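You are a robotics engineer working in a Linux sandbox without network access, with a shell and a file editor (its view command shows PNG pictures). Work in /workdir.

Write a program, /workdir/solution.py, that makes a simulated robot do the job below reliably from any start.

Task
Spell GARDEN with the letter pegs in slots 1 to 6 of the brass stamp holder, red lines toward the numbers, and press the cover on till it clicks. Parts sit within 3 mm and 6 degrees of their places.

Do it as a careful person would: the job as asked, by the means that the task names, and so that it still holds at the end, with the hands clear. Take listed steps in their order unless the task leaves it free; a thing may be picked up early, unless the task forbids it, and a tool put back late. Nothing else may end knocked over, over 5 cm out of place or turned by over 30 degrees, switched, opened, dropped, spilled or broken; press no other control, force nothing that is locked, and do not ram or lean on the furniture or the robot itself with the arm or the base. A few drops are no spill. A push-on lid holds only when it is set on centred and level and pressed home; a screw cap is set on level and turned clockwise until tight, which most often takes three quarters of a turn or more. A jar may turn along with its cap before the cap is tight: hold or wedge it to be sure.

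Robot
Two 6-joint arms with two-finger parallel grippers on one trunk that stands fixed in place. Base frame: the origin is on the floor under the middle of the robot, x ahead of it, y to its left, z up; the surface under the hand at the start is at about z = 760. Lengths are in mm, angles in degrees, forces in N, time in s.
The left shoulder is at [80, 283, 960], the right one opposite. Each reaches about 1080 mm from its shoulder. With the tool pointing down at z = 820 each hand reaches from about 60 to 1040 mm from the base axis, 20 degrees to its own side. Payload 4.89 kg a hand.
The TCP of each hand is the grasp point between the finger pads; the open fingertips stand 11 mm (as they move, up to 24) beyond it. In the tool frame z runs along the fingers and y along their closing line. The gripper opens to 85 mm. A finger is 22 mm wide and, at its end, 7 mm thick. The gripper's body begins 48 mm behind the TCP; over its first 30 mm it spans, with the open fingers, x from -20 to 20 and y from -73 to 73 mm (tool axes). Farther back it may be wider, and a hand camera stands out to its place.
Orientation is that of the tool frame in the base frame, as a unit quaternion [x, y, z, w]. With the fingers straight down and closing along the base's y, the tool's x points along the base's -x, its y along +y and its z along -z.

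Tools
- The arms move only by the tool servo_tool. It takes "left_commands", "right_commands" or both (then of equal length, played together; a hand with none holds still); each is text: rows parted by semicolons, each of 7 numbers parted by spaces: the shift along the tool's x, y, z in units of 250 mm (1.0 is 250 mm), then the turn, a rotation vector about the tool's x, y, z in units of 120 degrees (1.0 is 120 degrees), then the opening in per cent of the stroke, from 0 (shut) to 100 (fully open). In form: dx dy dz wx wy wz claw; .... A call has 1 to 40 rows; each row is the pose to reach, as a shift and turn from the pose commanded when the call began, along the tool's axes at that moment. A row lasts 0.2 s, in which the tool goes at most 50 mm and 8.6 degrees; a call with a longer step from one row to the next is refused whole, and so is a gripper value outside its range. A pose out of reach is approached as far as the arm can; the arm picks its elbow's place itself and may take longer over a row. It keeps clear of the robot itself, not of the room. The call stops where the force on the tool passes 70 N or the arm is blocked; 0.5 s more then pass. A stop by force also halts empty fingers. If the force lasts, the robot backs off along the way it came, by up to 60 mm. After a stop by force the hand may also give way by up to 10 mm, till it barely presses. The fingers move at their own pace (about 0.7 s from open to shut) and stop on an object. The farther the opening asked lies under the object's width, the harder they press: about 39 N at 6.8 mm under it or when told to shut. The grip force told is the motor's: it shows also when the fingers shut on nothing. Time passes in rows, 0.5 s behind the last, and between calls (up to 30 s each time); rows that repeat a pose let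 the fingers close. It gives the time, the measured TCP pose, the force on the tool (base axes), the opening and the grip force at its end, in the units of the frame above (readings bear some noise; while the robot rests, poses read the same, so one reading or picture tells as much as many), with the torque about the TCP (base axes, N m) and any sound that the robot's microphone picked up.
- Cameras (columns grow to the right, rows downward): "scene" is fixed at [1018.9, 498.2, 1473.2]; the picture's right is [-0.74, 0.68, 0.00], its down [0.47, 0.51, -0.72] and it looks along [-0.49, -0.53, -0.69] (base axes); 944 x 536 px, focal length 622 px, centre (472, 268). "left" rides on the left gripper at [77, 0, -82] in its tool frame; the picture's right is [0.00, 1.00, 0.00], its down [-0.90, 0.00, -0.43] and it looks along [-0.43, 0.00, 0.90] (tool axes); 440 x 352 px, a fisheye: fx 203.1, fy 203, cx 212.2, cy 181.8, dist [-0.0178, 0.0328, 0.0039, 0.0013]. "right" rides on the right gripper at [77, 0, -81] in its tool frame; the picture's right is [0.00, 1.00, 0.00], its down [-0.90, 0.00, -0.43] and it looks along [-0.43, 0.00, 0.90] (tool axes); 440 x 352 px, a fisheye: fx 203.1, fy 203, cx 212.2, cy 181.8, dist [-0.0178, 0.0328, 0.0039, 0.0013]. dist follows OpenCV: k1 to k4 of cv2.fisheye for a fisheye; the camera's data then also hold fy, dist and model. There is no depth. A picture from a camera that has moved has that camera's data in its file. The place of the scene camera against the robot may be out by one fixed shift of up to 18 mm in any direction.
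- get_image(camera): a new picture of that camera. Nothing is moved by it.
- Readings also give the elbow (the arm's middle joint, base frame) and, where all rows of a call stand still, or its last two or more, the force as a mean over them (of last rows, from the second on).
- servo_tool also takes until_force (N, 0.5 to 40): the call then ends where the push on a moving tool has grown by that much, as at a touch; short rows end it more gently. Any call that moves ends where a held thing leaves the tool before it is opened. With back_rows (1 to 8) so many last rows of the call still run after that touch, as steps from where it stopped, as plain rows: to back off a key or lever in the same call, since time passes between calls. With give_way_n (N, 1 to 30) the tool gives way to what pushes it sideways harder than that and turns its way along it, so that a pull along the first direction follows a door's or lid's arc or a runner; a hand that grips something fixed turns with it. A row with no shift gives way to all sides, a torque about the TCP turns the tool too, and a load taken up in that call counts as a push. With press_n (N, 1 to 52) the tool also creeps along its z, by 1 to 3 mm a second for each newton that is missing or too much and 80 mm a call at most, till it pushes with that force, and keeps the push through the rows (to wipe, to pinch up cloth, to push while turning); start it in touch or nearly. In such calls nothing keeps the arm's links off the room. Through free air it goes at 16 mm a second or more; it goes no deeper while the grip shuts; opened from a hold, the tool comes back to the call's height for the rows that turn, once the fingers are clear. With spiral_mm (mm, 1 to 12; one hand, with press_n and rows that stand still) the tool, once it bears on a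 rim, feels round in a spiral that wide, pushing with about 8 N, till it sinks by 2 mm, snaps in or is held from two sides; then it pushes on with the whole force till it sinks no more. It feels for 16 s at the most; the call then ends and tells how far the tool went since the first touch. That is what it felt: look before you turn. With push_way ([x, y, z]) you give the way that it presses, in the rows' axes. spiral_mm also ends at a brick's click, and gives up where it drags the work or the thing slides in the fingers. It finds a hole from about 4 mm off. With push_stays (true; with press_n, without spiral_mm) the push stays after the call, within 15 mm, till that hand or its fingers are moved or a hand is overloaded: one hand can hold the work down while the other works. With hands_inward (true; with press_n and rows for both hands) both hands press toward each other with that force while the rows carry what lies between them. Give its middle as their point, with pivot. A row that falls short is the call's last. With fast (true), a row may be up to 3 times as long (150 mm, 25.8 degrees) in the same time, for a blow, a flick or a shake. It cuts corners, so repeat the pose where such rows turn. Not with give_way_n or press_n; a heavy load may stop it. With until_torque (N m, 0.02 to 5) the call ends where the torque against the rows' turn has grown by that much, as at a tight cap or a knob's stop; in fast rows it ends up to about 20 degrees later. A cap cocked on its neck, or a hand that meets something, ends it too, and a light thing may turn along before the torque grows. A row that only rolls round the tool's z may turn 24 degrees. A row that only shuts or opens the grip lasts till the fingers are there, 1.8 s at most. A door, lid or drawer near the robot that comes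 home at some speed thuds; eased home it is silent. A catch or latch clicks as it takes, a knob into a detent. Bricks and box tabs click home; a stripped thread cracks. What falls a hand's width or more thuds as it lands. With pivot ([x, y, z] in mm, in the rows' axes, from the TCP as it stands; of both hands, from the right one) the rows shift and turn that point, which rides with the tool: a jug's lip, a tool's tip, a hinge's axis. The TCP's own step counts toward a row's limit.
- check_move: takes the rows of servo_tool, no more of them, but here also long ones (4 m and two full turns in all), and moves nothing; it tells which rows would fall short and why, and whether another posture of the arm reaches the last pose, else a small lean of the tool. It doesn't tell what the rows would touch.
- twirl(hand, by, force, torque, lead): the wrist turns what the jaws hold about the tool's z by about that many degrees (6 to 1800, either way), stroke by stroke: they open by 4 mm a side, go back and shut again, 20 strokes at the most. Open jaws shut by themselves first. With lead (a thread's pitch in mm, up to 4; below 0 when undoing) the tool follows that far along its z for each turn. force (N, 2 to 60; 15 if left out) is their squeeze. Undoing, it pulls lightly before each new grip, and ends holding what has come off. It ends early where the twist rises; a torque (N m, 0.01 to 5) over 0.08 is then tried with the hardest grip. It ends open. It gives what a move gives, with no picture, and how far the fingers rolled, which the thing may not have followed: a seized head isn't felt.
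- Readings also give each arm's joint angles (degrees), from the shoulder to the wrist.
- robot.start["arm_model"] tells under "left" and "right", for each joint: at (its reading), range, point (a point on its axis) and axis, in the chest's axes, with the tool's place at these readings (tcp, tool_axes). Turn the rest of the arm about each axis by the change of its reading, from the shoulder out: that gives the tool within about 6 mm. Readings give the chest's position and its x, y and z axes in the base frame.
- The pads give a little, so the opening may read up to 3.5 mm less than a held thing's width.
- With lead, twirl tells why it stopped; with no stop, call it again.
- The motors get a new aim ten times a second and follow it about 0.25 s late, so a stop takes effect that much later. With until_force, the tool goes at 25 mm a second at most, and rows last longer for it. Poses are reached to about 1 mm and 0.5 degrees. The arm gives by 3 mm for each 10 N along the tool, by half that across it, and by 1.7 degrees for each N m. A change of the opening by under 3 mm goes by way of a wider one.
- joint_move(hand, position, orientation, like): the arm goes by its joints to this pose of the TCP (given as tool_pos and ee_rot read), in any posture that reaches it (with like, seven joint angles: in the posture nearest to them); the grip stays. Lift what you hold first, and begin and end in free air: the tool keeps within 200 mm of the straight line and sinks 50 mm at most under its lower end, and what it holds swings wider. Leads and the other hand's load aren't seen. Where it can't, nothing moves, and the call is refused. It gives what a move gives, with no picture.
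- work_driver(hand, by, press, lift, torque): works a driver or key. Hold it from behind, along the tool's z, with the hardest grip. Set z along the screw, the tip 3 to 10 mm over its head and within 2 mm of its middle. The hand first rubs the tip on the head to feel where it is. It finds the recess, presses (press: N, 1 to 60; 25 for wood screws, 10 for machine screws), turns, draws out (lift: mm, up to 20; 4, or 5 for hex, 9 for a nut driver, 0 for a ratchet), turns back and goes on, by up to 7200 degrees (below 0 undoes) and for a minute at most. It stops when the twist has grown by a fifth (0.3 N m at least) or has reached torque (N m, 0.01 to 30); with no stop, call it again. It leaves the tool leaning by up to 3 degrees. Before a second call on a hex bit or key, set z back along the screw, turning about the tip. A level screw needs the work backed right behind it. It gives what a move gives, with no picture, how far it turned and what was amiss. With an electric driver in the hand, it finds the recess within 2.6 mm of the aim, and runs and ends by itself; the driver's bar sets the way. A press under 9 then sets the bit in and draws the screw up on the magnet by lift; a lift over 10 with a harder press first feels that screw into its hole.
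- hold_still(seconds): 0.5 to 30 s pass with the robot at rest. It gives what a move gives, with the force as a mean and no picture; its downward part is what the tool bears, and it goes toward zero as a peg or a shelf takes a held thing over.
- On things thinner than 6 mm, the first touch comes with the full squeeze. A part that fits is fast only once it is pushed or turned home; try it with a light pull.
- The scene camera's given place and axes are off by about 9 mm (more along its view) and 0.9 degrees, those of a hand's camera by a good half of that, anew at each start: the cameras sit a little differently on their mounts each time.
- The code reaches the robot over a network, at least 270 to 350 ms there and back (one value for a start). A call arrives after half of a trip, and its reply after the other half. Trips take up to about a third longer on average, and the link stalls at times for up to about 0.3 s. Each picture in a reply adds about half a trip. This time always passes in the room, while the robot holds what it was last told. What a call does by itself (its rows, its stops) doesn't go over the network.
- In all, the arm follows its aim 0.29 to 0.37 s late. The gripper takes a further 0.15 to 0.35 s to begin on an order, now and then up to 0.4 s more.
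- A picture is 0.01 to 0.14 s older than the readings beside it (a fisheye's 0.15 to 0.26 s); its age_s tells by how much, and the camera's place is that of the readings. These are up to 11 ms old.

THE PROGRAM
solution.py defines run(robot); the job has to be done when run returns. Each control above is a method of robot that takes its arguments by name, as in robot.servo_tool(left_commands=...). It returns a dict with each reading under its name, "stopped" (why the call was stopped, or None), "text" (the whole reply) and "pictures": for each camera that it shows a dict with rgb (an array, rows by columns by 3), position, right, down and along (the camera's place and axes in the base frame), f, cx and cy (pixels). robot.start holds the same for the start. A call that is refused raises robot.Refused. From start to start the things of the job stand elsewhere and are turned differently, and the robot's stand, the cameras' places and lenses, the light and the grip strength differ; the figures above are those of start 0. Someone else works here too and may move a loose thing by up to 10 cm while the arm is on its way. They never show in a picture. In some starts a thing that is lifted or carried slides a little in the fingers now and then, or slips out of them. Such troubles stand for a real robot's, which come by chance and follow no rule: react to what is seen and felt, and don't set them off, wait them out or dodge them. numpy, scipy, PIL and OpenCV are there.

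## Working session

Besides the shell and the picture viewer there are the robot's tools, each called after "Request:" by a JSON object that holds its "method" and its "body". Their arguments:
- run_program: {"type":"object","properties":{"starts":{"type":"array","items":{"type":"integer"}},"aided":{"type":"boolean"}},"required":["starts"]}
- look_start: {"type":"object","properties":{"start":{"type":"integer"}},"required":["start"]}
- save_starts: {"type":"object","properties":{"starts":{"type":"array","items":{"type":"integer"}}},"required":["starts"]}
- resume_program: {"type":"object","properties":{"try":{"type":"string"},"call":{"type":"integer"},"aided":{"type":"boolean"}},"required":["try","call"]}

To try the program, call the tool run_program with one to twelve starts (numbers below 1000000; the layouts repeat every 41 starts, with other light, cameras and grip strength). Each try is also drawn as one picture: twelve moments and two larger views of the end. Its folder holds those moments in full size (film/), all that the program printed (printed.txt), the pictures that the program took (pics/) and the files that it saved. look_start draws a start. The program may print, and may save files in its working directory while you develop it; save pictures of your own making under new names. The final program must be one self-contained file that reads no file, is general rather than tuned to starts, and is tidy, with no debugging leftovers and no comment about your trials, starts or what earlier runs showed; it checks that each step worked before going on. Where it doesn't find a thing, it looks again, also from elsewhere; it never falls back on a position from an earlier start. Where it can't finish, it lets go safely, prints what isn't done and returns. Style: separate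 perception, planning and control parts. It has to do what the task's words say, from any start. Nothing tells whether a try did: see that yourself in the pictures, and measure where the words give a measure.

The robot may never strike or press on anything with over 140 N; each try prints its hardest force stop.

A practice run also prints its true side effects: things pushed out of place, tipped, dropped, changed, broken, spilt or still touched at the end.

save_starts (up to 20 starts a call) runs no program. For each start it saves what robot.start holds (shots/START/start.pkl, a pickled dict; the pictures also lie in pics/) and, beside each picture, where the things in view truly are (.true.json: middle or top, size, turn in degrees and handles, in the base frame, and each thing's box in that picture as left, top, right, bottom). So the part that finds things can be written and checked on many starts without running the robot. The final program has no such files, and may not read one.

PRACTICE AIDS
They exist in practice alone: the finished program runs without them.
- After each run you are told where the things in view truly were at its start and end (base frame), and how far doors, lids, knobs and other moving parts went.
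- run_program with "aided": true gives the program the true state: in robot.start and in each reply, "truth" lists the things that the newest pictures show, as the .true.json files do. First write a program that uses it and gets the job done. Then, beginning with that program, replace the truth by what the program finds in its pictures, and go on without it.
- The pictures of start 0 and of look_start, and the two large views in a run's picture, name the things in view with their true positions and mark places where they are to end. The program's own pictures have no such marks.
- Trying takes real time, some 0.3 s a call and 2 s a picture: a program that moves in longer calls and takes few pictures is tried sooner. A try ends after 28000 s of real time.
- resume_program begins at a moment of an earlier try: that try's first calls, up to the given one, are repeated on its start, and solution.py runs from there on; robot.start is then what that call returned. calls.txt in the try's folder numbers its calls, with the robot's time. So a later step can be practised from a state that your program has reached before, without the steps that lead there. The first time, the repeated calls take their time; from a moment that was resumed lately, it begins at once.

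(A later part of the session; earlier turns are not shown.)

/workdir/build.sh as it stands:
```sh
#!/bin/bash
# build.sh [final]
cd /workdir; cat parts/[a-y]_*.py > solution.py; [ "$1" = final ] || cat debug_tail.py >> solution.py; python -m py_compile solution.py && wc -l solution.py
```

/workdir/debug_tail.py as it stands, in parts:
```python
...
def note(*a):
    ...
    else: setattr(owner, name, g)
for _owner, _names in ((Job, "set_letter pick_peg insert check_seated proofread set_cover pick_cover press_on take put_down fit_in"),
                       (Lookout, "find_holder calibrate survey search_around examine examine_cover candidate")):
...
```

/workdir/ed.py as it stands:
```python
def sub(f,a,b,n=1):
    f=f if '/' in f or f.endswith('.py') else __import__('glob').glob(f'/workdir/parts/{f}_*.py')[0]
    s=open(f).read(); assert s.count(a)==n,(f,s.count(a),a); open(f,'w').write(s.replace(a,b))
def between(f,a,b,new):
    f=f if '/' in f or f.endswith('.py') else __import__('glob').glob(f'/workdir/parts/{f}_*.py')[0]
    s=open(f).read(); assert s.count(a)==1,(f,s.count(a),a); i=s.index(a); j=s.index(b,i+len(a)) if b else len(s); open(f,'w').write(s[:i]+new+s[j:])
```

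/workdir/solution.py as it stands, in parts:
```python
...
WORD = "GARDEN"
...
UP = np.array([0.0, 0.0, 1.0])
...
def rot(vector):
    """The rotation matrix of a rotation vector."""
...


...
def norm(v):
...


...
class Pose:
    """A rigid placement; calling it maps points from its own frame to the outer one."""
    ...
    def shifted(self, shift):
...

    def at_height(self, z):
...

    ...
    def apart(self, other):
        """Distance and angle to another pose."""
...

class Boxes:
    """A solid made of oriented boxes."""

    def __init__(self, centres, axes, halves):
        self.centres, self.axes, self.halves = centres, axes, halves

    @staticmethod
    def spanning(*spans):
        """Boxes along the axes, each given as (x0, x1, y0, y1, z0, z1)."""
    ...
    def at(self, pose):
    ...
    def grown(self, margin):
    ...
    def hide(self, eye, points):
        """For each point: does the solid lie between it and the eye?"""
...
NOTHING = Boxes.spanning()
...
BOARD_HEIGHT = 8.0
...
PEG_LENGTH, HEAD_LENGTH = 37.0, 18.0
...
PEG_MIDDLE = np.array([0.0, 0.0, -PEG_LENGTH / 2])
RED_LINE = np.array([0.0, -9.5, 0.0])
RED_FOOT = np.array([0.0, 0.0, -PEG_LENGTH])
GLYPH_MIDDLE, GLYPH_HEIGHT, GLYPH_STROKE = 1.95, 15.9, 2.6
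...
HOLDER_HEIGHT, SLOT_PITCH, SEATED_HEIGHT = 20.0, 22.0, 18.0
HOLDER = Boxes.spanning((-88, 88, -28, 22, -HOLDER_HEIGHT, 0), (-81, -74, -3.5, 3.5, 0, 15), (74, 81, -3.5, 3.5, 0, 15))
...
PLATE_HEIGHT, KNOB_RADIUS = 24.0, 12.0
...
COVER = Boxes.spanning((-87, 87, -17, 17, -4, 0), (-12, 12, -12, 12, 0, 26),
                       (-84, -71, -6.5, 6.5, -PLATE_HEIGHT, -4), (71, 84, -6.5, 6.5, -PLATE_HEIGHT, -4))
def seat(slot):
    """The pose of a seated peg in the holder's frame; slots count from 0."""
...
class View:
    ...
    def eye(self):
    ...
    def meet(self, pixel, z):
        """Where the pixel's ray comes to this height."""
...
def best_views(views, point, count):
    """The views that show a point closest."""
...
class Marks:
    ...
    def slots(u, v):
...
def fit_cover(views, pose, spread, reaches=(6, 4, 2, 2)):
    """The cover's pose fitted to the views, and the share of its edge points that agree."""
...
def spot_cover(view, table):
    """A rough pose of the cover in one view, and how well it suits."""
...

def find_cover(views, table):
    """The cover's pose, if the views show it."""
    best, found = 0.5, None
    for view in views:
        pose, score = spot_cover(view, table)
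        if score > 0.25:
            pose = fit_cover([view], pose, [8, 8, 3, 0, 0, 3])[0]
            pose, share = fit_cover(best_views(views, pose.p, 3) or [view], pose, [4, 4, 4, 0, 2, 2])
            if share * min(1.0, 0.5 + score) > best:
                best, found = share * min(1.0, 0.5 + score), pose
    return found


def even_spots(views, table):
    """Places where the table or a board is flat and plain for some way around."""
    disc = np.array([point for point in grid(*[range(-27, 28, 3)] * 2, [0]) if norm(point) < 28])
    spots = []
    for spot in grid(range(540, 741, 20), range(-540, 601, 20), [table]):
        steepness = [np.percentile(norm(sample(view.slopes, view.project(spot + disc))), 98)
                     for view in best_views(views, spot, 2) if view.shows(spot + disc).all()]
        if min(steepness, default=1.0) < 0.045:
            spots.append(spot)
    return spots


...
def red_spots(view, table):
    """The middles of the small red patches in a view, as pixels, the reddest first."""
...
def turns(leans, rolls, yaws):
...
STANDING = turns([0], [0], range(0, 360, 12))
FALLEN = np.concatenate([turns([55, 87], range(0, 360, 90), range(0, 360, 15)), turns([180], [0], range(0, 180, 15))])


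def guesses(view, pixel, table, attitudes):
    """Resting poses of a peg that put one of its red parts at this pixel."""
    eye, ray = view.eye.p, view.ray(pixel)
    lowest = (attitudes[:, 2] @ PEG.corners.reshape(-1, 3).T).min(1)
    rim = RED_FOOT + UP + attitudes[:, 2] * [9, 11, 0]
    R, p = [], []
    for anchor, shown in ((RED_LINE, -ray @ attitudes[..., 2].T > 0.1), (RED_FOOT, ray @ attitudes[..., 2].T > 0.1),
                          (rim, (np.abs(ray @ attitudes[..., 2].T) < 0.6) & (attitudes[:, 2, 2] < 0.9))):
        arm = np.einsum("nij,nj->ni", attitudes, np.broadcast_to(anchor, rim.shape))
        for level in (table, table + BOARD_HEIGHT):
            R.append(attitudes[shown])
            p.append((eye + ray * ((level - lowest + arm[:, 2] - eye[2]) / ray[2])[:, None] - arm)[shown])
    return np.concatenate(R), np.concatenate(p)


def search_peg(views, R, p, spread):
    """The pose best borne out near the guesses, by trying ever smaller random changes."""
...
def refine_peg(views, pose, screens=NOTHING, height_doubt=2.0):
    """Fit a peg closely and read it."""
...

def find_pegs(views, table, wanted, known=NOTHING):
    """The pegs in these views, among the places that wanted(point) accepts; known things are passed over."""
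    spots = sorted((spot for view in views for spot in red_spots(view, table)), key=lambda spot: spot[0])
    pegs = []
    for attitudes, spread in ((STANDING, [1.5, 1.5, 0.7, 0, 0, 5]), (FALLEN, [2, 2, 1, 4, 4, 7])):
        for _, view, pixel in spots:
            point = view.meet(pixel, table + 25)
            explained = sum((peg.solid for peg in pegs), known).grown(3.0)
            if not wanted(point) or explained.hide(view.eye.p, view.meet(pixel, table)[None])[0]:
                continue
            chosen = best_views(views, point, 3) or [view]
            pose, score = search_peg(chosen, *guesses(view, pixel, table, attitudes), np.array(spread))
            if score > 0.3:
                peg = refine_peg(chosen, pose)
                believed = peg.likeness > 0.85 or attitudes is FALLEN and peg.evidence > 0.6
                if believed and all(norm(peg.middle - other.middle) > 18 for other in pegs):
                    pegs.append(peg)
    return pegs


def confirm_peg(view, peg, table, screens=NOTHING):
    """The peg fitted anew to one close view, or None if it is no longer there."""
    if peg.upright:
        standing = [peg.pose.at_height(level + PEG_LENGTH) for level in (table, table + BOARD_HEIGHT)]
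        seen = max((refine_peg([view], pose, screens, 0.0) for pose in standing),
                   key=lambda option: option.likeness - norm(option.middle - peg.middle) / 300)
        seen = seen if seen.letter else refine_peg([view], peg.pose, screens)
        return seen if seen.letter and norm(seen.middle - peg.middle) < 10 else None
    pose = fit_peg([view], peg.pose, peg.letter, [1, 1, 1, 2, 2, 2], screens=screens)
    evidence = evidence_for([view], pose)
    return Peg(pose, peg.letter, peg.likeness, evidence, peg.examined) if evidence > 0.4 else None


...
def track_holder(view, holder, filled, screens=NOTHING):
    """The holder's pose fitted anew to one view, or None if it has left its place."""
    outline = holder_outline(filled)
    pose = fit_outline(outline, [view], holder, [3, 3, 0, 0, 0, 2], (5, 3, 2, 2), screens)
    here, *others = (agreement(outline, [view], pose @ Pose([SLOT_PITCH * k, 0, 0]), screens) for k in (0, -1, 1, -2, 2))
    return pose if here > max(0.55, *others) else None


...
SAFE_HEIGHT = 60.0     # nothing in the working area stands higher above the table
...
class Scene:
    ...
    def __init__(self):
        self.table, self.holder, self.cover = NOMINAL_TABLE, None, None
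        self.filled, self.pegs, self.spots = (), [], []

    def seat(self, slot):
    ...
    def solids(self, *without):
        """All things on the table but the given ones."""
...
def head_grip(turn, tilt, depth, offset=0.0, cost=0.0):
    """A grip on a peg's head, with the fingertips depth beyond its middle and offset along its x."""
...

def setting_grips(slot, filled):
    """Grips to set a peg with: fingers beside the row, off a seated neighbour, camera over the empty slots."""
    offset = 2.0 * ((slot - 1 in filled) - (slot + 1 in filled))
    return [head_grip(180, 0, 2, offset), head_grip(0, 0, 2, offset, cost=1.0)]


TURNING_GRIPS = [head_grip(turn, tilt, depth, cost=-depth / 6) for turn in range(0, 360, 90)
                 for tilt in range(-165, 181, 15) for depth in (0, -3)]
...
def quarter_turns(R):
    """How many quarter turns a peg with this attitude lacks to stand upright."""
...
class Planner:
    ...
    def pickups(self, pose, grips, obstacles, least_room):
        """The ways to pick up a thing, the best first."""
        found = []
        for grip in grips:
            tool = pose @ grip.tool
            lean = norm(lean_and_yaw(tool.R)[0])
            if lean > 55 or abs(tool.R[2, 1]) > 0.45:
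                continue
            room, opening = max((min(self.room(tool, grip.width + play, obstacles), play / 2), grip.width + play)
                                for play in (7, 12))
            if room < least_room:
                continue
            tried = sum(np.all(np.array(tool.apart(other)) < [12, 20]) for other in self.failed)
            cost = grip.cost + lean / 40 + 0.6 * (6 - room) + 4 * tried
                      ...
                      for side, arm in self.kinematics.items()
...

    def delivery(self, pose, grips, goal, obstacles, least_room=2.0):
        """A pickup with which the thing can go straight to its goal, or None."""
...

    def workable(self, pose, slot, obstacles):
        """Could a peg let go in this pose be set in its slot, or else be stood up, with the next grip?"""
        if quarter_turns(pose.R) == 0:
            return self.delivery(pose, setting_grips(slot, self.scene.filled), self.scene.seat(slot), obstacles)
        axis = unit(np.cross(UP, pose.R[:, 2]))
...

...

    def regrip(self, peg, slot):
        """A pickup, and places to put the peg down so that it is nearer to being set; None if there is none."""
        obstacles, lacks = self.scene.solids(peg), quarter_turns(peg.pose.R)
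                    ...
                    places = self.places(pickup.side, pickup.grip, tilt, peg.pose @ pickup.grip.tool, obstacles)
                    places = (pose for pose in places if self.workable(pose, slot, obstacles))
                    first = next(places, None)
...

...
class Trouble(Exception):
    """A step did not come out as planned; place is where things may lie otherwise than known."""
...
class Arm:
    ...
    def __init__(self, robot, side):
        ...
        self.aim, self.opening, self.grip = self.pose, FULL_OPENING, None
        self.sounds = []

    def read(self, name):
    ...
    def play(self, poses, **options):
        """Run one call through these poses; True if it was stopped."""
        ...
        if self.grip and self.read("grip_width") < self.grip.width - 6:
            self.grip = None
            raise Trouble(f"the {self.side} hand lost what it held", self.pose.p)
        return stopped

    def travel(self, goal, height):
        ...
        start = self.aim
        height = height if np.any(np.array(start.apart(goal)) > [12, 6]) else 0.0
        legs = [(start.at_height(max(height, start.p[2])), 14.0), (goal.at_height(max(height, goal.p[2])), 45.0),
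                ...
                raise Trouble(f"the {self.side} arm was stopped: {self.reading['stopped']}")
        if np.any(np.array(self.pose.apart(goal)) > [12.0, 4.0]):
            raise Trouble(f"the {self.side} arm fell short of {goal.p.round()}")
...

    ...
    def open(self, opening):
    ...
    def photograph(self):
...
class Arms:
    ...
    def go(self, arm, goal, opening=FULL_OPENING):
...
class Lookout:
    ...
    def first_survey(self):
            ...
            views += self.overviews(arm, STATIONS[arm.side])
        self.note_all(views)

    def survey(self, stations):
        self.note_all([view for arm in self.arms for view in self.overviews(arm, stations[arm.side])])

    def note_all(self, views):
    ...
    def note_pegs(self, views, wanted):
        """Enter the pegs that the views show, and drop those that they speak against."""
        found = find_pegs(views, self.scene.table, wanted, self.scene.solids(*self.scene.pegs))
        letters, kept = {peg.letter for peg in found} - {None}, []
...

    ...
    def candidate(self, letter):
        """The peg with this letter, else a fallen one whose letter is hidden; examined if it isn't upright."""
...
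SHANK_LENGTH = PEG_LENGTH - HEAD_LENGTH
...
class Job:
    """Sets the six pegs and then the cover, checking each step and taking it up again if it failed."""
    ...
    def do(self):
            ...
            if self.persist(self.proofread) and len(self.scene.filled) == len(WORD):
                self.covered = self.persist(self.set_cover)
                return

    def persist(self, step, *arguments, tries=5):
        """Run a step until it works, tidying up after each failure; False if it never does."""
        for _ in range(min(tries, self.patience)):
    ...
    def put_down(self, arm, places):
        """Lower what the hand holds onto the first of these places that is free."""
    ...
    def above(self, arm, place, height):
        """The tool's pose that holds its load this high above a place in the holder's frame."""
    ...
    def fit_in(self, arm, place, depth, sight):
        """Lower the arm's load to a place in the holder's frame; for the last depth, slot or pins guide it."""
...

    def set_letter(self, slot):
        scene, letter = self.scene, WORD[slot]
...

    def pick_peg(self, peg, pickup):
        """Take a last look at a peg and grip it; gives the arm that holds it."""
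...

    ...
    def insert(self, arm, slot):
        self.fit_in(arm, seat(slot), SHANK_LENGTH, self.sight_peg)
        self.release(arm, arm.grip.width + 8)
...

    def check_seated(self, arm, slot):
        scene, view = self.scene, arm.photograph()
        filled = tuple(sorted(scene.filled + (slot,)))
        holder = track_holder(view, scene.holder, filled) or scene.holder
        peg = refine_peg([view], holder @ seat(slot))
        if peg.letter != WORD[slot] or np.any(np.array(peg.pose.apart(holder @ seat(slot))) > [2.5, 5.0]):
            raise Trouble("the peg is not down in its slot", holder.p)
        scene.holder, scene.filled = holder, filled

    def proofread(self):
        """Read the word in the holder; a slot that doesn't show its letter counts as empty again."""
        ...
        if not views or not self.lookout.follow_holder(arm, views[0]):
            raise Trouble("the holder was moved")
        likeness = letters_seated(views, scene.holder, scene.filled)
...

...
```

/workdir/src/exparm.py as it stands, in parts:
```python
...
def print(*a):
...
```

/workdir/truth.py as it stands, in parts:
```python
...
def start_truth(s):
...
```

```bash
cd /workdir && sed -n 1,140p runs/013_start36/notes.txt | cut -c1-230
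```

```text
   0.0  > calibrate [left]
   0.0   > find_holder [left]
   7.0    view0 left find_holder/overviews/look [672.5  38.3 922.3]
   7.0     < letters_seated {} cpu 0.0
   7.0     < letters_seated {} cpu 0.0
   7.0    < find_holder <[627.64  32.97 780.  ] yaw -100.1 z[0. 0. 1.]> cpu 0.2
   9.4   view1 left first_survey/calibrate/look [643.3  34.1 905.8]
  12.7   view2 left first_survey/calibrate/look [686.4  36.6 835.1]
  16.8   view3 left first_survey/calibrate/look [612.8  35.7 882.2]
  21.9   view4 left first_survey/calibrate/look [633.4   0.5 841.7]
  30.2   view5 left first_survey/calibrate/look [633.8  65.6 842.5]
  30.2   < calibrate [<[633.58  34.36 780.09] yaw -99.7 z[0. 0. 1.]> 0.90] cpu 0.1
  36.2  view6 left first_survey/overviews/look [801.5  59.6 926.5]
  39.1  view7 left first_survey/overviews/look [612.8  58.5 927. ]
  42.0  view8 left first_survey/overviews/look [612.6 252.9 924.9]
  44.9  view9 left first_survey/overviews/look [801.5 251.  926.9]
  47.9  view10 left first_survey/overviews/look [800.1 435.8 924.8]
  50.9  view11 left first_survey/overviews/look [610.6 440.4 927. ]
  50.9  > calibrate [right]
  57.9   view12 right first_survey/calibrate/look [645.7  35.8 907.6]
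  61.1   view13 right first_survey/calibrate/look [693.3  31.2 834.7]
  65.2   view14 right first_survey/calibrate/look [621.4  33.2 882.3]
  70.4   view15 right first_survey/calibrate/look [639.8  -1.5 841.4]
  78.7   view16 right first_survey/calibrate/look [640.5  67.7 842.3]
  78.7   < calibrate [<[633.48  34.46 779.62] yaw -99.6 z[0. 0. 1.]> 0.93] cpu 0.1
  84.7  view17 right first_survey/overviews/look [ 810.6 -135.7  934.5]
  87.7  view18 right first_survey/overviews/look [ 625.3 -136.4  932.9]
  90.6  view19 right first_survey/overviews/look [ 620.2 -347.6  935.3]
  93.5  view20 right first_survey/overviews/look [ 812.4 -344.9  935. ]
  93.5  < find_cover <[521.32 -84.76 781.93] yaw 85.8 z[-0. -0.  1.]> cpu 2.9
  93.5  < find_pegs [Peg(G mid [713.44 377.44 786.73] yaw -68.3 z[0. 0. 1.] like 0.96 ev 1.49)
            Peg(B mid [ 575.14 -190.41  785.78] yaw 93.1 z[0. 0. 1.] like 0.96 ev 1.41)
            Peg(A mid [568.15 360.59 786.73] yaw -158.2 z[0. 0. 1.] like 0.97 ev 1.12)
            Peg(E mid [696.93 164.93 778.44] yaw 176.0 z[0. 0. 1.] like 0.96 ev 1.59)
            Peg(D mid [636.7  262.25 786.82] yaw -100.1 z[0. 0. 1.] like 0.95 ev 1.16)
            Peg(S mid [706.8  320.36 786.09] yaw 175.6 z[0. 0. 1.] like 0.97 ev 1.34)
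            Peg(R mid [ 603.16 -276.61  786.03] yaw -106.4 z[0. 0. 1.] like 0.97 ev 1.24)
            Peg(T mid [642.86 354.37 787.28] yaw -5.8 z[0. 0. 1.] like 0.96 ev 0.95)
            Peg(N mid [624.04 -73.93 776.59] yaw 91.2 z[-0.    0.76  0.65] like 0.95 ev 1.27)] cpu 3.4
  93.5  > set_letter [0]
  93.5   > candidate [G]
  93.5   < candidate Peg(G mid [713.44 377.44 786.73] yaw -68.3 z[0. 0. 1.] like 0.96 ev 1.49) cpu 0.0
  93.5   > pick_peg [Peg(G mid [713.44 377.44 786.73] yaw -68.3 z[0. 0. 1.] like 0.96 ev 1.49)
            Pickup(left w26 open 38 cost 2.2 <[ 0.    0.   13.01] yaw -0.0 z[ 0.  0. -1.]>)]
 110.7    view21 left persist/set_letter/pick_peg [714.2 376.2 841.4]
 110.7    < confirm_peg Peg(G mid [713.08 377.45 786.12] yaw -67.6 z[0. 0. 1.] like 0.99 ev 1.52) cpu 0.1
 110.7    > take [left <[713.08 377.45 817.63] yaw -67.6 z[ 0.  0. -1.]>]
 114.2       . left 9 {'until_force': 4} [712.9 377.3 817.3] err [-0.18 -0.15 -0.33] F [0.2, 0.5, -0.9] M [0.01, 0.0, 0.0] w 38.2 0.0 []
 116.0       . left 1 {} [712.9 377.4 817.4] err [-0.09  0.03 -0.07] F [0.3, 0.8, 0.3] M [0.0, -0.04, 0.03] w 26.2 26.9 []
 116.0   < pick_peg left cpu 0.2
 116.0   > insert [left 0]
 116.0    > fit_in [left <[-55.   0.  18.] yaw 0.0 z[0. 0. 1.]> 19.00]
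 120.4         TRUE letter g peg [646.0, 87.0, 836.0] yaw -99.0 tilt 0 [817.0, 854.0]
 120.4     view22 left insert/fit_in/sight_peg [645.9  87.3 869.3]
 120.4     < find_held_peg <[645.91  87.28 854.2 ] yaw -99.3 z[-0. -0.  1.]> cpu 0.0
 120.4     < track_holder <[633.47  34.61 779.62] yaw -99.7 z[0. 0. 1.]> cpu 0.0
 123.7         TRUE letter g peg [642.0, 89.0, 802.0] yaw -100.0 tilt 0 [784.0, 821.0]
 123.7       . left 9 {'until_force': 4} [641.5  89.3 836.1] err [-1.21  0.41  0.38] F [-0.2, 0.1, 0.3] M [-0.01, 0.05, -0.02] w 26.2 26.3 []
 123.7     view23 left insert/fit_in/sight_peg [641.5  89.3 836.1]
 123.7     < find_held_peg <[641.61  89.21 820.96] yaw -99.7 z[-0.01  0.    1.  ]> cpu 0.0
 123.7     < track_holder <[633.77  34.5  779.62] yaw -99.7 z[0. 0. 1.]> cpu 0.0
 127.8         TRUE letter g peg [642.0, 88.0, 779.0] yaw -100.0 tilt 0 [761.0, 798.0]
 127.8       . left 13 {'until_force': 8} [642.   88.4 813. ] err [-1.03 -0.37  4.24] F [0.2, -0.2, 0.9] M [-0.03, -0.06, 0.06] w 26.2 27.0 ['stopped in row 13 (left hand): the force on the tool changed by as much as was asked; th
 129.9      . left 1 {} [640.3  88.4 812.9] err [-2.73 -0.37 -0.1 ] F [0.0, 0.0, 0.1] M [0.0, -0.01, 0.01] w 33.9 0.2 []
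 131.5    > check_seated [left 0]
 131.5     view24 left set_letter/insert/check_seated [640.7  89.4 843.5]
 131.5     < track_holder <[633.22  34.53 779.62] yaw -99.4 z[0. 0. 1.]> cpu 0.0
 131.5  > set_letter [1]
 131.5   > candidate [A]
 131.5   < candidate Peg(A mid [568.15 360.59 786.73] yaw -158.2 z[0. 0. 1.] like 0.97 ev 1.12) cpu 0.0
 131.5   > pick_peg [Peg(A mid [568.15 360.59 786.73] yaw -158.2 z[0. 0. 1.] like 0.97 ev 1.12)
            Pickup(left w26 open 38 cost 1.8 <[ 2.    0.   13.01] yaw -0.0 z[ 0.  0. -1.]>)]
 136.6    view25 left persist/set_letter/pick_peg [563.9 359.8 841.4]
 136.6    < confirm_peg Peg(A mid [568.22 360.51 786.12] yaw -158.3 z[0. 0. 1.] like 0.98 ev 1.21) cpu 0.1
 136.6    > take [left <[566.36 359.77 817.63] yaw -158.3 z[ 0.  0. -1.]>]
 140.0       . left 9 {'until_force': 4} [565.8 359.6 819.6] err [-0.56 -0.17  1.97] F [0.4, -0.6, 0.4] M [0.02, 0.0, 0.01] w 37.8 0.0 []
 141.6       . left 1 {} [565.8 359.6 819.6] err [-0.28 -0.09  0.98] F [0.6, 0.2, 0.7] M [0.0, 0.0, -0.01] w 26.4 26.7 []
 141.6   < pick_peg left cpu 0.2
 141.6   > insert [left 1]
 141.6    > fit_in [left <[-33.   0.  18.] yaw 0.0 z[0. 0. 1.]> 19.00]
 146.2         TRUE letter a peg [639.0, 68.0, 838.0] yaw -99.0 tilt 0 [820.0, 857.0]
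 146.2     view26 left insert/fit_in/sight_peg [638.9  66.  871.2]
 146.2     < find_held_peg <[639.34  68.57 856.72] yaw -99.3 z[-0. -0.  1.]> cpu 0.0
 146.2     < track_holder <[633.42  34.58 779.62] yaw -99.4 z[0. 0. 1.]> cpu 0.0
 149.7         TRUE letter a peg [638.0, 67.0, 804.0] yaw -99.0 tilt 0 [785.0, 822.0]
 149.7       . left 10 {'until_force': 4} [637.5  64.6 836.8] err [-0.94  0.02  1.7 ] F [0.1, -0.6, 0.3] M [0.01, 0.02, -0.03] w 26.4 26.7 []
 149.7     view27 left insert/fit_in/sight_peg [637.5  64.6 836.8]
 149.7     < find_held_peg <[637.98  67.16 822.38] yaw -99.3 z[-0. -0.  1.]> cpu 0.0
 149.7     < track_holder <[633.25  34.43 779.62] yaw -99.5 z[0. 0. 1.]> cpu 0.0
 154.0         TRUE letter a peg [638.0, 67.0, 779.0] yaw -100.0 tilt 0 [761.0, 798.0]
 154.0       . left 13 {'until_force': 8} [638.1  64.3 812.5] err [-0.19 -0.13  4.46] F [1.5, 1.2, 0.4] M [0.03, -0.02, 0.01] w 26.4 26.7 ['stopped in row 13 (left hand): the force on the tool changed by as much as was asked; the 
 155.6      . left 1 {} [638.2  62.9 812.4] err [-0.09 -1.53 -0.1 ] F [0.3, -0.4, 0.2] M [-0.02, 0.02, 0.01] w 35.0 0.1 []
 157.4    > check_seated [left 1]
 157.4     view28 left set_letter/insert/check_seated [637.2  63.8 843. ]
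 157.4     < track_holder <[633.48  34.82 779.62] yaw -99.5 z[0. 0. 1.]> cpu 0.0
 157.4  > set_letter [2]
 157.4   > candidate [R]
 157.4   < candidate Peg(R mid [ 603.16 -276.61  786.03] yaw -106.4 z[0. 0. 1.] like 0.97 ev 1.24) cpu 0.0
 157.4   > pick_peg [Peg(R mid [ 603.16 -276.61  786.03] yaw -106.4 z[0. 0. 1.] like 0.97 ev 1.24)
            Pickup(right w26 open 38 cost 1.9 <[ 2.    0.   13.01] yaw -0.0 z[ 0.  0. -1.]>)]
 166.5    view29 right persist/set_letter/pick_peg [ 599.3 -279.1  841.6]
 166.5    < confirm_peg Peg(R mid [ 602.79 -275.82  786.12] yaw -105.4 z[0. 0. 1.] like 0.97 ev 1.47) cpu 0.1
 166.5    > take [right <[ 602.26 -277.75  817.63] yaw -105.4 z[ 0.  0. -1.]>]
 169.9       . right 9 {'until_force': 4} [ 605.3 -277.4  818.3] err [3.04 0.35 0.67] F [-0.1, 0.1, 0.0] M [0.0, -0.03, -0.01] w 37.9 0.0 []
 171.6         TRUE letter r peg [605.0, -277.0, 787.0] yaw -106.0 tilt 1 [768.0, 805.0]
 171.6       . right 1 {} [ 605.3 -277.4  818.5] err [1.52 0.18 0.53] F [-1.2, 0.0, 0.6] M [-0.03, 0.02, -0.02] w 25.9 26.5 []
 171.6   < pick_peg right cpu 0.2
 171.6   > insert [right 2]
 171.6    > fit_in [right <[-11.   0.  18.] yaw 0.0 z[0. 0. 1.]> 19.00]
 176.2         TRUE letter r peg [634.0, 47.0, 840.0] yaw -100.0 tilt 1 [821.0, 858.0]
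 176.2     view30 right insert/fit_in/sight_peg [634.6  46.4 871.5]
 176.2     < find_held_peg <[634.68  47.27 857.36] yaw -99.6 z[-0. -0.  1.]> cpu 0.0
 176.2     < track_holder <[633.39  34.46 779.62] yaw -99.4 z[0. 0. 1.]> cpu 0.0
 179.7         TRUE letter r peg [636.0, 44.0, 803.0] yaw -99.0 tilt 1 [784.0, 821.0]
 179.7       . right 10 {'until_force': 4} [636.4  43.7 834.6] err [ 1.25 -0.77 -0.17] F [-1.0, -0.7, 0.7] M [0.03, 0.02, -0.01] w 25.9 26.7 []
 179.7     view31 right insert/fit_in/sight_peg [636.4  43.7 834.6]
 179.7     < find_held_peg <[636.39  44.52 820.41] yaw -99.2 z[0. 0. 1.]> cpu 0.0
 179.7     < track_holder <[633.26  34.67 779.62] yaw -99.4 z[0. 0. 1.]> cpu 0.0
 183.8         TRUE letter r peg [635.0, 45.0, 780.0] yaw -99.0 tilt 1 [761.0, 798.0]
 183.8       . right 13 {'until_force': 8} [635.5  44.7 811.5] err [0.47 0.02 3.69] F [-1.3, 1.5, 0.0] M [0.06, -0.01, -0.03] w 25.9 27.0 ['stopped in row 13 (right hand): the force on the tool changed by as much as was asked; the
 185.6        TRUE letter r peg [635.0, 45.0, 779.0] yaw -100.0 tilt 0 [761.0, 798.0]
 185.6      . right 1 {} [635.5  43.8 811.1] err [ 0.47 -0.88 -0.4 ] F [-0.1, 0.0, -0.1] M [0.01, -0.02, 0.02] w 34.1 0.1 []
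 187.5    > check_seated [right 2]
 187.5     view32 right set_letter/insert/check_seated [634.7  44.3 843.8]
 187.5     < track_holder <[632.88  34.34 779.62] yaw -99.6 z[0. 0. 1.]> cpu 0.0
 187.5  > set_letter [3]
 187.5   > candidate [D]
 187.5   < candidate Peg(D mid [636.7  262.25 786.82] yaw -100.1 z[0. 0. 1.] like 0.95 ev 1.16) cpu 0.0
 187.5   > pick_peg [Peg(D mid [636.7  262.25 786.82] yaw -100.1 z[0. 0. 1.] like 0.95 ev 1.16)
            Pickup(left w26 open 38 cost 2.0 <[ 2.    0.   13.01] yaw -0.0 z[ 0.  0. -1.]>)]
 197.3    view33 left persist/set_letter/pick_peg [636.5 257.7 844. ]
 197.3    < confirm_peg Peg(D mid [636.76 261.93 786.12] yaw -99.2 z[0. 0. 1.] like 0.98 ev 1.27) cpu 0.1
 197.3    > take [left <[636.43 259.96 817.63] yaw -99.2 z[ 0.  0. -1.]>]
 200.7       . left 9 {'until_force': 4} [635.4 260.9 816.4] err [-1.03  0.94 -1.23] F [-1.0, 0.5, -0.4] M [0.03, 0.03, 0.01] w 37.9 0.0 []
 202.5       . left 1 {} [635.6 261.1 816.9] err [-0.32  0.67 -0.12] F [-0.6, -0.2, 1.3] M [-0.01, 0.03, 0.02] w 25.9 27.1 []
 202.5   < pick_peg left cpu 0.2
 202.5   > insert [left 3]
 202.5    > fit_in [left <[11.  0. 18.] yaw 0.0 z[0. 0. 1.]> 19.00]
 206.7         TRUE letter d peg [633.0, 26.0, 838.0] yaw -100.0 tilt 0 [819.0, 857.0]
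 206.7     view34 left insert/fit_in/sight_peg [633.3  24.3 868.4]
```

```bash
cd /workdir && cat truth.py && python - <<'E'
from truth import start_truth
import collections
c=collections.Counter()
for s in range(41):
    T=start_truth(s)
    T=T.values() if isinstance(T,dict) else T
    for t in T:
        if 'peg' in t['name'] and t.get('tilt',0)>10: c[t['name']]+=1
print(c)
E
grep -h -B3 -A6 "lost what" runs/*/notes.txt | cut -c1-220 | head -80
```

```text
import json
def start_truth(s):
    T={}
    for c in ['scene','left','right']:
        for t in json.load(open(f'shots/{s}/pics/000_{c}.true.json'))['things']: T.setdefault(t['name'],t)
    return T
Counter({'letter n peg': 14, 'letter r peg': 13, 'letter e peg': 9, 'letter g peg': 8, 'letter a peg': 8, 'letter d peg': 6})
 629.5   > insert [left 3]
 633.1        TRUE letter d peg [608.0, 23.0, 778.0] yaw 138.0 tilt 0 [760.0, 797.0]
 633.1      . left 14 {} [664.1 -73.8 873.3] err [ 0.05 -0.    3.02] F [0.7, -0.2, -0.4] M [-0.03, 0.0, 0.0] w 13.9 0.1 ['stopped in row 14 (left hand): the held thing left the tool; the commanded pose is now the measure
 633.1  PRINT set_letter: the left hand lost what it held
 633.1  > search_around [[664.1 -73.8 873.3]]
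 641.4   view68 right search_around/overviews/look [ 651.  -135.8  923.2]
 644.0   view69 right search_around/overviews/look [770.7 -73.8 923.4]
 646.6   view70 right search_around/overviews/look [651.3 -15.  922.4]
 646.6    < letters_seated {1: np.float64(0.9794079672097384), 2: np.float64(0.9828123607048759)} cpu 0.0
 646.6    < letters_seated {1: np.float64(-0.1270492395981766), 2: np.float64(-0.08902049035539321)} cpu 0.0
--
1085.4   < pick_peg left cpu 0.1
1085.4   > insert [left 3]
1088.3      . left 13 {} [655.1 -57.6 882.4] err [-10.34  18.3   12.64] F [-1.4, 0.4, -0.1] M [-0.04, -0.07, 0.01] w 13.9 0.0 ['stopped in row 11 (left hand): the held thing left the tool; the commanded pose is now the m
1088.3  PRINT set_letter: the left hand lost what it held
1088.3  > search_around [[655.1 -57.6 882.4]]
1096.0   view111 right search_around/overviews/look [ 642.4 -119.3  921.8]
1098.6   view112 right search_around/overviews/look [761.9 -59.5 922.2]
1101.2   view113 right search_around/overviews/look [642.1   0.5 922.8]
1101.2    < letters_seated {1: np.float64(0.985298370547552), 2: np.float64(0.9904190304922615), 4: np.float64(0.9908117838333078), 5: np.float64(0.990122927933552)} cpu 0.0
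1101.2    < letters_seated {1: np.float64(0.3291424382237529), 2: np.float64(-0.07291918688072853), 4: np.float64(0.3836845816052559), 5: np.float64(-0.20798702316202977)} cpu 0.0
--
 152.6        TRUE letter g peg [599.0, 79.0, 830.0] yaw 52.0 tilt 91 [819.0, 841.0]
 156.3        TRUE letter g peg [600.0, 84.0, 772.0] yaw 98.0 tilt 90 [760.0, 783.0]
 156.3      . left 21 {'until_force': 3} [609.7  81.  805.7] err [ 0.12 -0.3  16.12] F [1.0, -1.6, 3.9] M [-0.01, 0.01, 0.0] w 14.8 3.2 ['stopped in row 14 (left hand): the force on the tool changed by as much as was ask
 156.3  PRINT set_letter: the left hand lost what it held
 156.3  > search_around [[609.7  81.  805.7]]
 161.7       TRUE letter g peg [599.0, 85.0, 770.0] yaw -172.0 tilt 90 [760.0, 781.0]
 164.5   view25 left search_around/overviews/look [600.8  20.9 916.5]
 167.2   view26 left search_around/overviews/look [719.7  82.7 916.2]
 169.9   view27 left search_around/overviews/look [601.7 140.7 916.8]
 169.9    < letters_seated {} cpu 0.0
--
 733.7   < pick_peg left cpu 0.2
 733.7   > insert [left 3]
 736.7      . left 21 {} [655.4 276.6 882.4] err [-49.27 233.23   0.5 ] F [-0.5, 0.3, -0.3] M [0.04, 0.01, 0.01] w 14.0 0.0 ['stopped in row 11 (left hand): the held thing left the tool; the commanded pose is now the mea
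 736.7  PRINT set_letter: the left hand lost what it held
 736.7  > search_around [[655.4 276.6 882.4]]
 739.8   view76 left search_around/overviews/look [646.5 218.2 918.6]
 742.4   view77 left search_around/overviews/look [765.4 278.6 919.2]
 745.2   view78 left search_around/overviews/look [647.  338.6 916.6]
 745.2    < letters_seated {1: np.float64(0.39103437114558826)} cpu 0.0
 745.2    < letters_seated {1: np.float64(0.9524846166079595)} cpu 0.0
--
 808.3   > insert [right 3]
 812.3        TRUE letter d peg [664.0, -58.0, 778.0] yaw -105.0 tilt 0 [760.0, 797.0]
 812.3      . right 15 {} [714.3 -27.5 871.2] err [-0.12  0.23 -0.38] F [-0.6, 0.6, -0.3] M [-0.04, 0.01, -0.01] w 13.5 0.0 ['stopped in row 15 (right hand): the held thing left the tool; the commanded pose is now the me
 812.3  PRINT set_letter: the right hand lost what it held
 812.3  > search_around [[714.3 -27.5 871.2]]
 816.2   view86 right search_around/overviews/look [707.6 -88.2 915.4]
 818.9   view87 right search_around/overviews/look [826.7 -29.1 916.9]
 821.7   view88 right search_around/overviews/look [705.3  31.  915.9]
 821.7    < letters_seated {1: np.float64(0.4413443315167114)} cpu 0.0
 821.7    < letters_seated {1: np.float64(0.9811902713786554)} cpu 0.0
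--
1132.9  > put_down [right]
1136.9       TRUE letter r peg [611.0, 25.0, 770.0] yaw -105.0 tilt 90 [760.0, 781.0]
1136.9     . right 9 {} [602.5  -3.  871.2] err [ 1.94 -1.2  -0.18] F [-1.1, -0.1, 1.0] M [-0.01, -0.02, 0.02] w 13.9 0.3 ['stopped in row 9 (right hand): the held thing left the tool; the commanded pose is now the measu
1136.9  PRINT set_letter: the right hand lost what it held
1136.9  > search_around [[602.5  -3.  871.2]]
1140.6   view120 right search_around/overviews/look [595.8 -64.2 916.2]
1143.3   view121 right search_around/overviews/look [717.2  -3.9 917.8]
1146.1   view122 right search_around/overviews/look [596.4  56.3 917.5]
1146.1    < letters_seated {0: np.float64(0.3325435864385149), 1: np.float64(0.35743466207316754), 5: None} cpu 0.0
1146.1    < letters_seated {0: np.float64(0.8871997733783904), 1: np.float64(0.8974672345294392), 5: np.float64(0.969942366859991)} cpu 0.0
--
1225.7   > put_down [left]
1230.3        TRUE letter r peg [615.0, -7.0, 770.0] yaw -97.0 tilt 90 [760.0, 781.0]
1230.3      . left 21 {} [580.8  16.9 882.1] err [-0.71  5.27  0.2 ] F [-0.6, -0.1, -0.6] M [-0.03, -0.01, 0.02] w 14.5 0.0 ['stopped in row 18 (left hand): the held thing left the tool; the commanded pose is now the mea
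1230.3  PRINT set_letter: the left hand lost what it held
1230.3  > search_around [[580.8  16.9 882.1]]
1234.1   view131 left search_around/overviews/look [572.  -42.8 918.4]
1236.8   view132 left search_around/overviews/look [690.7  18.  918. ]
1239.5   view133 left search_around/overviews/look [572.   76.3 917.8]
1239.5    < letters_seated {0: np.float64(0.29287979659534813), 1: np.float64(0.30034656511182295), 5: np.float64(0.3278471957315261)} cpu 0.0
1239.5    < letters_seated {0: np.float64(0.9447236327458268), 1: np.float64(0.9659341262042983), 5: np.float64(0.9602296013246683)} cpu 0.0
--
1310.6       TRUE letter d peg [599.0, -80.0, 838.0] yaw -105.0 tilt 0 [819.0, 857.0]
1313.7       TRUE letter d peg [600.0, -81.0, 778.0] yaw -104.0 tilt 0 [760.0, 797.0]
1313.7     . right 21 {'until_force': 3} [600.3 -79.7 825.7] err [-0.45  0.25 19.73] F [-0.2, 0.1, -0.1] M [-0.03, -0.01, 0.01] w 14.1 0.1 ['stopped in row 12 (right hand): the held thing left the tool; the commanded pos
```

```bash
cd /workdir && cp -r parts tmp/parts_013 && python - <<'E'
from ed import *
# --- holder tracking
sub('e','[3, 3, 0, 0, 0, 2], (5, 3, 2, 2), screens)','[1.5, 1.5, 0, 0, 0, 0.4], (5, 3, 2, 2), screens)')
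sub('e','here > max(0.55, *others)','here > max(0.65, *others)')
# --- cover
between('d','def find_cover','def even_spots','''def find_cover(views, table):
    """The cover's pose, if the views show it."""
    best, found = 0.3, None
    for view in views:
        pose, score = spot_cover(view, table)
        if score > 0.25:
            pose = fit_cover([view], pose, [8, 8, 3, 0, 0, 3])[0]
            pose, share = fit_cover(best_views(views, pose.p, 3) or [view], pose, [4, 4, 4, 0, 2, 2])
            if share * score > best and -6 < pose.p[2] - PLATE_HEIGHT - table < 40:
                best, found = share * score, pose
    return found


''')
# --- pegs on the holder
sub('b','RED_FOOT = np','RED_STRIPE = Boxes.spanning((-7, 7, -10.5, -8.5, -1, 0))\nRED_FOOT = np')
sub('e','turns([55, 87], range','turns([25, 55, 87], range')
sub('e','''def guesses(view, pixel, table, attitudes):
    """Resting poses of a peg that put one of its red parts at this pixel."""''','''def guesses(view, pixel, levels, attitudes):
    """Poses of a peg resting on one of these levels that put one of its red parts at this pixel."""''')
sub('e','for level in (table, table + BOARD_HEIGHT):\n            R.append','for level in levels:\n            R.append')
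between('e','def find_pegs','def confirm_peg','''def find_pegs(views, table, wanted, holder, filled):
    """The loose pegs in these views, among the places that wanted(point) accepts."""
    spots = sorted((spot for view in views for spot in red_spots(view, table)), key=lambda spot: spot[0])
    seated = sum((RED_STRIPE.at(holder @ seat(slot)) for slot in filled), NOTHING)
    pegs = []
    for attitudes, spread in ((STANDING, [1.5, 1.5, 0.7, 0, 0, 5]), (FALLEN, [2, 2, 1, 4, 4, 7])):
        for _, view, pixel in spots:
            point, sight = view.meet(pixel, table + 25), (view.eye.p, view.meet(pixel, table)[None])
            if not wanted(point) or sum((peg.solid for peg in pegs), seated).grown(3.0).hide(*sight)[0]:
                continue
            levels = [0, BOARD_HEIGHT] + [HOLDER_HEIGHT, PEG_LENGTH] * HOLDER.at(holder).grown(20).hide(*sight).sum()
            chosen = best_views(views, point, 3) or [view]
            pose, score = search_peg(chosen, *guesses(view, pixel, table + np.array(levels), attitudes), np.array(spread))
            if score > 0.3:
                peg = refine_peg(chosen, pose)
                believed = peg.likeness > 0.85 or attitudes is FALLEN and peg.evidence > 0.6
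                taken = [other.middle for other in pegs] + [(holder @ seat(slot))(PEG_MIDDLE) for slot in filled]
                if believed and all(norm(peg.middle - middle) > 18 for middle in taken):
                    pegs.append(peg)
    return pegs


''')
sub('h','find_pegs(views, self.scene.table, wanted, self.scene.solids(*self.scene.pegs))','find_pegs(views, self.scene.table, wanted, self.scene.holder, self.scene.filled)')
# --- planning with a general errand
sub('f','''def setting_grips(slot, filled):
    """Grips to set a peg with: fingers beside the row, off a seated neighbour, camera over the empty slots."""
    offset = 2.0 * ((slot - 1 in filled) - (slot + 1 in filled))
    return [head_grip(180, 0, 2, offset), head_grip(0, 0, 2, offset, cost=1.0)]


''','''def free_side(slot, filled):
    """The way along the row, +1 or -1, that leads off a seated neighbour; 0 if there is none."""
    return (slot - 1 in filled) - (slot + 1 in filled)


def setting_grips(slot, filled):
    """Grips to set a peg with: fingers beside the row, off a seated neighbour, camera over the empty slots."""
    offset = 2.0 * free_side(slot, filled)
    return [head_grip(180, 0, 2, offset), head_grip(0, 0, 2, offset, cost=1.0)]


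PLAIN_GRIPS = [head_grip(turn, 0, 2) for turn in range(0, 360, 90)]
''')
sub('f','''    def workable(self, pose, slot, obstacles):
        """Could a peg let go in this pose be set in its slot, or else be stood up, with the next grip?"""
        if quarter_turns(pose.R) == 0:
            return self.delivery(pose, setting_grips(slot, self.scene.filled), self.scene.seat(slot), obstacles)''','''    def workable(self, pose, grips, goal, obstacles):
        """Could a peg let go in this pose be brought to its goal, or else be stood up, with the next grip?"""
        if quarter_turns(pose.R) == 0:
            return self.delivery(pose, grips, goal, obstacles)''')
sub('f','''    def regrip(self, peg, slot):
        """A pickup, and places to put the peg down so that it is nearer to being set; None if there is none."""''','''    def regrip(self, peg, grips, goal):
        """A pickup, and places to put the peg down on its way to a goal that asks for these grips; or None."""''')
sub('f','self.workable(pose, slot, obstacles))','self.workable(pose, grips, goal, obstacles))')
sub('f','self.filled, self.pegs, self.spots = (), [], []','self.filled, self.pegs, self.spots = (), [], []\n        self.spare_homes = {}')
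sub('h','''        self.note_all(views)

    def survey''','''        self.note_all(views)
        self.scene.spare_homes = {peg.letter: peg.pose for peg in self.scene.pegs
                                  if peg.letter and peg.letter not in WORD and peg.upright}

    def survey''')
between('h','    def set_letter','    def pick_peg','''    def fetch(self, letter, grips, goal):
        """Get a peg into a hand that can bring it to goal(), regripping as needed; None if it is there already."""
        for _ in range(10):
            peg = self.lookout.candidate(letter)
            if peg.letter == letter and is_at(peg.pose, goal()):
                return None
            pickup = peg.upright and self.planner.delivery(peg.pose, grips, goal(), self.scene.solids(peg))
            if pickup:
                return self.pick_peg(peg, pickup)
            plan = self.planner.regrip(peg, grips, goal())
            if not plan:
                raise Trouble("a peg lies where no hand can take it", peg.middle)
            self.put_down(self.pick_peg(peg, plan[0]), plan[1])
        raise Trouble(f"the peg {letter} does not come to stand")

    def set_letter(self, slot):
        scene = self.scene
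        arm = self.fetch(WORD[slot], setting_grips(slot, scene.filled), lambda: scene.seat(slot))
        if arm:
            self.insert(arm, slot)
        else:
            scene.pegs.remove(scene.peg(WORD[slot]))
        scene.filled = tuple(sorted(scene.filled + (slot,)))

    def restore(self, letter):
        """Stand a spare peg back in its place if something that fell has upset it."""
        home, peg = self.scene.spare_homes[letter], self.scene.peg(letter)
        upset = not peg or not is_at(peg.pose, home, 35, 20)
        if upset and any(norm((place - home.p)[:2]) < 170 for arm in self.arms for place in arm.losses):
            arm = self.fetch(letter, PLAIN_GRIPS, lambda: home)
            if arm:
                self.put_down(arm, [home.at_height(self.scene.table + PEG_LENGTH)])

''')
sub('h','''        self.fit_in(arm, seat(slot), SHANK_LENGTH, self.sight_peg)''','''        place = seat(slot).shifted([0.6 * free_side(slot, self.scene.filled), 0, 0])
        self.fit_in(arm, place, SHANK_LENGTH, self.sight_peg)''')
between('h','    def check_seated','    def proofread','''    def check_seated(self, arm, slot):
        scene, view = self.scene, arm.photograph()
        scene.holder = track_holder(view, scene.holder, scene.filled + (slot,)) or scene.holder
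        peg = refine_peg([view], scene.seat(slot))
        if peg.letter != WORD[slot] or not is_at(peg.pose, scene.seat(slot)):
            raise Trouble("the peg is not down in its slot", scene.holder.p)

''')
sub('h','"the holder was moved"','"the holder is not where it was"')
sub('h','''                self.covered = self.persist(self.set_cover)
                return
''','''                self.covered = self.persist(self.set_cover)
                break
        for letter in self.scene.spare_homes:
            self.persist(self.restore, letter)
''')
sub('g','self.sounds = []','self.sounds, self.losses = [], []')
sub('g','''            self.grip = None
            raise Trouble''','''            self.grip = None
            self.losses.append(self.pose.p)
            raise Trouble''')
sub('a','''class Boxes:''','''def is_at(pose, goal, distance=2.5, angle=5.0):
    return bool(np.all(np.array(pose.apart(goal)) <= [distance, angle]))


class Boxes:''')
sub('g','height if np.any(np.array(start.apart(goal)) > [12, 6]) else 0.0','0.0 if is_at(start, goal, 12, 6) else height')
sub('g','if np.any(np.array(self.pose.apart(goal)) > [12.0, 4.0]):','if not is_at(self.pose, goal, 12, 4):')
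sub('f','sum(np.all(np.array(tool.apart(other)) < [12, 20]) for other','sum(is_at(tool, other, 12, 20) for other')
sub('debug_tail.py','"set_letter pick_peg','"set_letter restore pick_peg')
E
cat > faults.py <<'E'


# ---------------------------------------------------------------- practice only: let go on purpose
# FAULTS: thing -> list of (phase, argument); each is used once
FAULTS = __FAULTS__
def _let_go(arm):
    note("FAULT: letting go at", arm.pose.p); grip = arm.grip
    arm.opening = grip.width + 12; arm.grip = None; arm.play([arm.aim]); arm.losses.append(arm.pose.p)
    raise Trouble(f"the {arm.side} hand lost what it held (on purpose)", arm.pose.p)
_fit_in = Job.fit_in
def _faulty_fit_in(self, arm, place, depth, sight):
    name = "cover" if arm.grip.solid is COVER else self.letter_in_hand
    if FAULTS.get(name):
        kind, height, shift, turn = FAULTS[name].pop(0)
        if kind == "holder":
            self.arms.go(arm, self.above(arm, place, SAFE_HEIGHT - HOLDER_HEIGHT + depth)); sight(arm)
            self.arms.go(arm, self.above(arm, place @ Pose(shift, rot(turn)), height))
        elif kind == "here":
            self.arms.go(arm, Pose(arm.aim.p + shift + height * UP, rot(turn) @ arm.aim.R))
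        else:
            self.arms.go(arm, Pose(self.scene.peg(kind).pose.p + shift + (height + 50) * UP, rot(turn) @ arm.aim.R))
        _let_go(arm)
    return _fit_in(self, arm, place, depth, sight)
Job.fit_in = _faulty_fit_in
_job_init2 = Job.__init__
def _patient(self, robot): _job_init2(self, robot); self.patience = 30
Job.__init__ = _patient
E
cat > buildf.sh <<'E'
#!/bin/bash
# buildf.sh 'python dict of faults'
cd /workdir; ./build.sh >/dev/null; python - "$1" <<'P'
import sys
open('solution.py','a').write(open('faults.py').read().replace('__FAULTS__',sys.argv[1]))
P
python -m py_compile solution.py && wc -l solution.py
E
chmod +x buildf.sh
./buildf.sh '{"G":[("holder",60,[0,0,0],[0,0,0])],"A":[("holder",60,[-3,0,0],[0,0,0])],"R":[("holder",50,[0,6,0],[0,0,0])],"D":[("holder",65,[-30,3,0],[0,0,25])],"E":[("T",35,[12,8,0],[0,15,0])],"N":[("holder",60,[-10,-8,0],[0,10,20])]}'
```

```text
1930 solution.py
```

Request:
{"method": "run_program", "body": {"starts": [9,11], "aided": true}}

```text
start 9: the program ran to its end; ended at 818 s after 313 calls; force stops 0; side effects: none; picture: runs/014_start9/film.png
truly, at the start (base frame, mm): stamp holder middle [632.0, 140.0, 777.0], turned 13.0 degrees; letter g peg middle [608.0, 326.0, 786.0], turned 77.0 degrees; letter a peg middle [547.0, 430.0, 786.0], turned -19.0 degrees; letter r peg middle [515.0, -41.0, 786.0], turned 99.0 degrees; letter d peg middle [622.0, 362.0, 786.0], turned 0.0 degrees; letter e peg middle [650.0, 445.0, 786.0], turned -120.0 degrees; letter n peg middle [670.0, -21.0, 786.0], turned 108.0 degrees; clear cover middle [657.0, -148.0, 789.0], turned 116.0 degrees; letter t peg middle [633.0, 408.0, 786.0], turned -19.0 degrees; letter s peg middle [687.0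, 361.0, 786.0], turned 162.0 degrees; first letter board middle [631.0, 376.0, 764.0], turned -103.0 degrees; letter b peg middle [559.0, -106.0, 786.0], turned 94.0 degrees; second letter board middle [614.0, -105.0, 764.0], turned -89.0 degrees; square acrylic block middle [802.0, -21.0, 770.0], turned -77.0 degrees; long lettering stamp middle [802.0, -21.0, 764.0], turned 103.0 degrees
truly, at the end (base frame, mm): stamp holder middle [632.0, 140.0, 777.0], turned 13.0 degrees; letter g peg middle [577.0, 131.0, 779.0], turned 12.0 degrees; letter a peg middle [599.0, 136.0, 779.0], turned 13.0 degrees; letter r peg middle [621.0, 141.0, 779.0], turned 13.0 degrees; letter d peg middle [642.0, 146.0, 779.0], turned 13.0 degrees; letter e peg middle [664.0, 151.0, 779.0], turned 13.0 degrees; letter n peg middle [685.0, 156.0, 779.0], turned 13.0 degrees; clear cover middle [631.0, 143.0, 805.0], turned -167.0 degrees; letter t peg middle [634.0, 407.0, 786.0], turned -21.0 degrees; first letter board middle [631.0, 376.0, 764.0], turned -103.0 degrees; letter s peg middle [687.0, 361.0, 786.0], turned 162.0 degrees; white tag middle [790.0, -460.0, 760.0], turned -96.0 degrees; heat tool switch middle [910.0, -471.0, 820.0], slid to 0.0 (shut 0.0, open 12.0)
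truly, parts that move: heat tool switch slides from 0 (shut) to 12 (open) mm: 0 at the start, 0 to 0 on the way, 0 at the end
set_letter: the left hand lost what it held (on purpose)
set_letter: the left hand lost what it held (on purpose)
set_letter: the right hand lost what it held (on purpose)
set_letter: the right arm has no way to [615. 144. 875.]
set_letter: the left hand lost what it held (on purpose)
set_letter: the right arm has no way to [681. 148. 870.]
GARDEN is set and the cover has clicked on.

start 11: the program ran to its end; ended at 918 s after 368 calls; force stops 0; side effects: none; picture: runs/014_start11/film.png
truly, at the start (base frame, mm): stamp holder middle [647.0, 30.0, 777.0], turned -49.0 degrees; letter g peg middle [515.0, 235.0, 778.0], turned 11.0 degrees; letter a peg middle [723.0, 183.0, 786.0], turned -140.0 degrees; letter r peg middle [593.0, -296.0, 786.0], turned -63.0 degrees; letter d peg middle [656.0, 222.0, 786.0], turned 41.0 degrees; letter e peg middle [540.0, 171.0, 786.0], turned 159.0 degrees; letter n peg middle [610.0, -168.0, 786.0], turned -19.0 degrees; clear cover middle [653.0, -304.0, 789.0], turned 82.0 degrees; letter t peg middle [625.0, 302.0, 786.0], turned -6.0 degrees; letter s peg middle [688.0, 268.0, 786.0], turned 175.0 degrees; first letter board middle [630.0, 270.0, 764.0], turned -90.0 degrees; letter b peg middle [550.0, -197.0, 786.0], turned 83.0 degrees; second letter board middle [604.0, -206.0, 764.0], turned -100.0 degrees; square acrylic block middle [802.0, -122.0, 770.0], turned -77.0 degrees; long lettering stamp middle [802.0, -122.0, 764.0], turned 103.0 degrees; pink ledger card middle [866.0, 83.0, 763.0], turned -82.0 degrees
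truly, at the end (base frame, mm): stamp holder middle [647.0, 30.0, 777.0], turned -49.0 degrees; letter g peg middle [613.0, 74.0, 779.0], turned -49.0 degrees; letter a peg middle [628.0, 57.0, 779.0], turned -50.0 degrees; letter r peg middle [642.0, 41.0, 779.0], turned -49.0 degrees; letter d peg middle [656.0, 24.0, 779.0], turned -49.0 degrees; letter e peg middle [671.0, 7.0, 779.0], turned -49.0 degrees; letter n peg middle [685.0, -9.0, 779.0], turned -49.0 degrees; clear cover middle [649.0, 32.0, 805.0], turned 131.0 degrees; letter t peg middle [625.0, 302.0, 786.0], turned -8.0 degrees; first letter board middle [630.0, 270.0, 764.0], turned -90.0 degrees; white tag middle [790.0, -560.0, 760.0], turned -96.0 degrees; letter s peg middle [688.0, 267.0, 786.0], turned 177.0 degrees; letter b peg middle [550.0, -197.0, 786.0], turned 83.0 degrees; second letter board middle [604.0, -206.0, 764.0], turned -100.0 degrees
truly, parts that move: heat tool switch slides from 0 (shut) to 12 (open) mm: 0 at the start, 0 to 0 on the way, 0 at the end
set_letter: the left hand lost what it held (on purpose)
set_letter: the left hand lost what it held (on purpose)
set_letter: the right hand lost what it held (on purpose)
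set_letter: the left arm has no way to [641.  47. 875.]
set_letter: the left hand lost what it held (on purpose)
set_letter: the right hand lost what it held (on purpose)
proofread: the holder is not where it was
GARDEN is set and the cover has clicked on.
```

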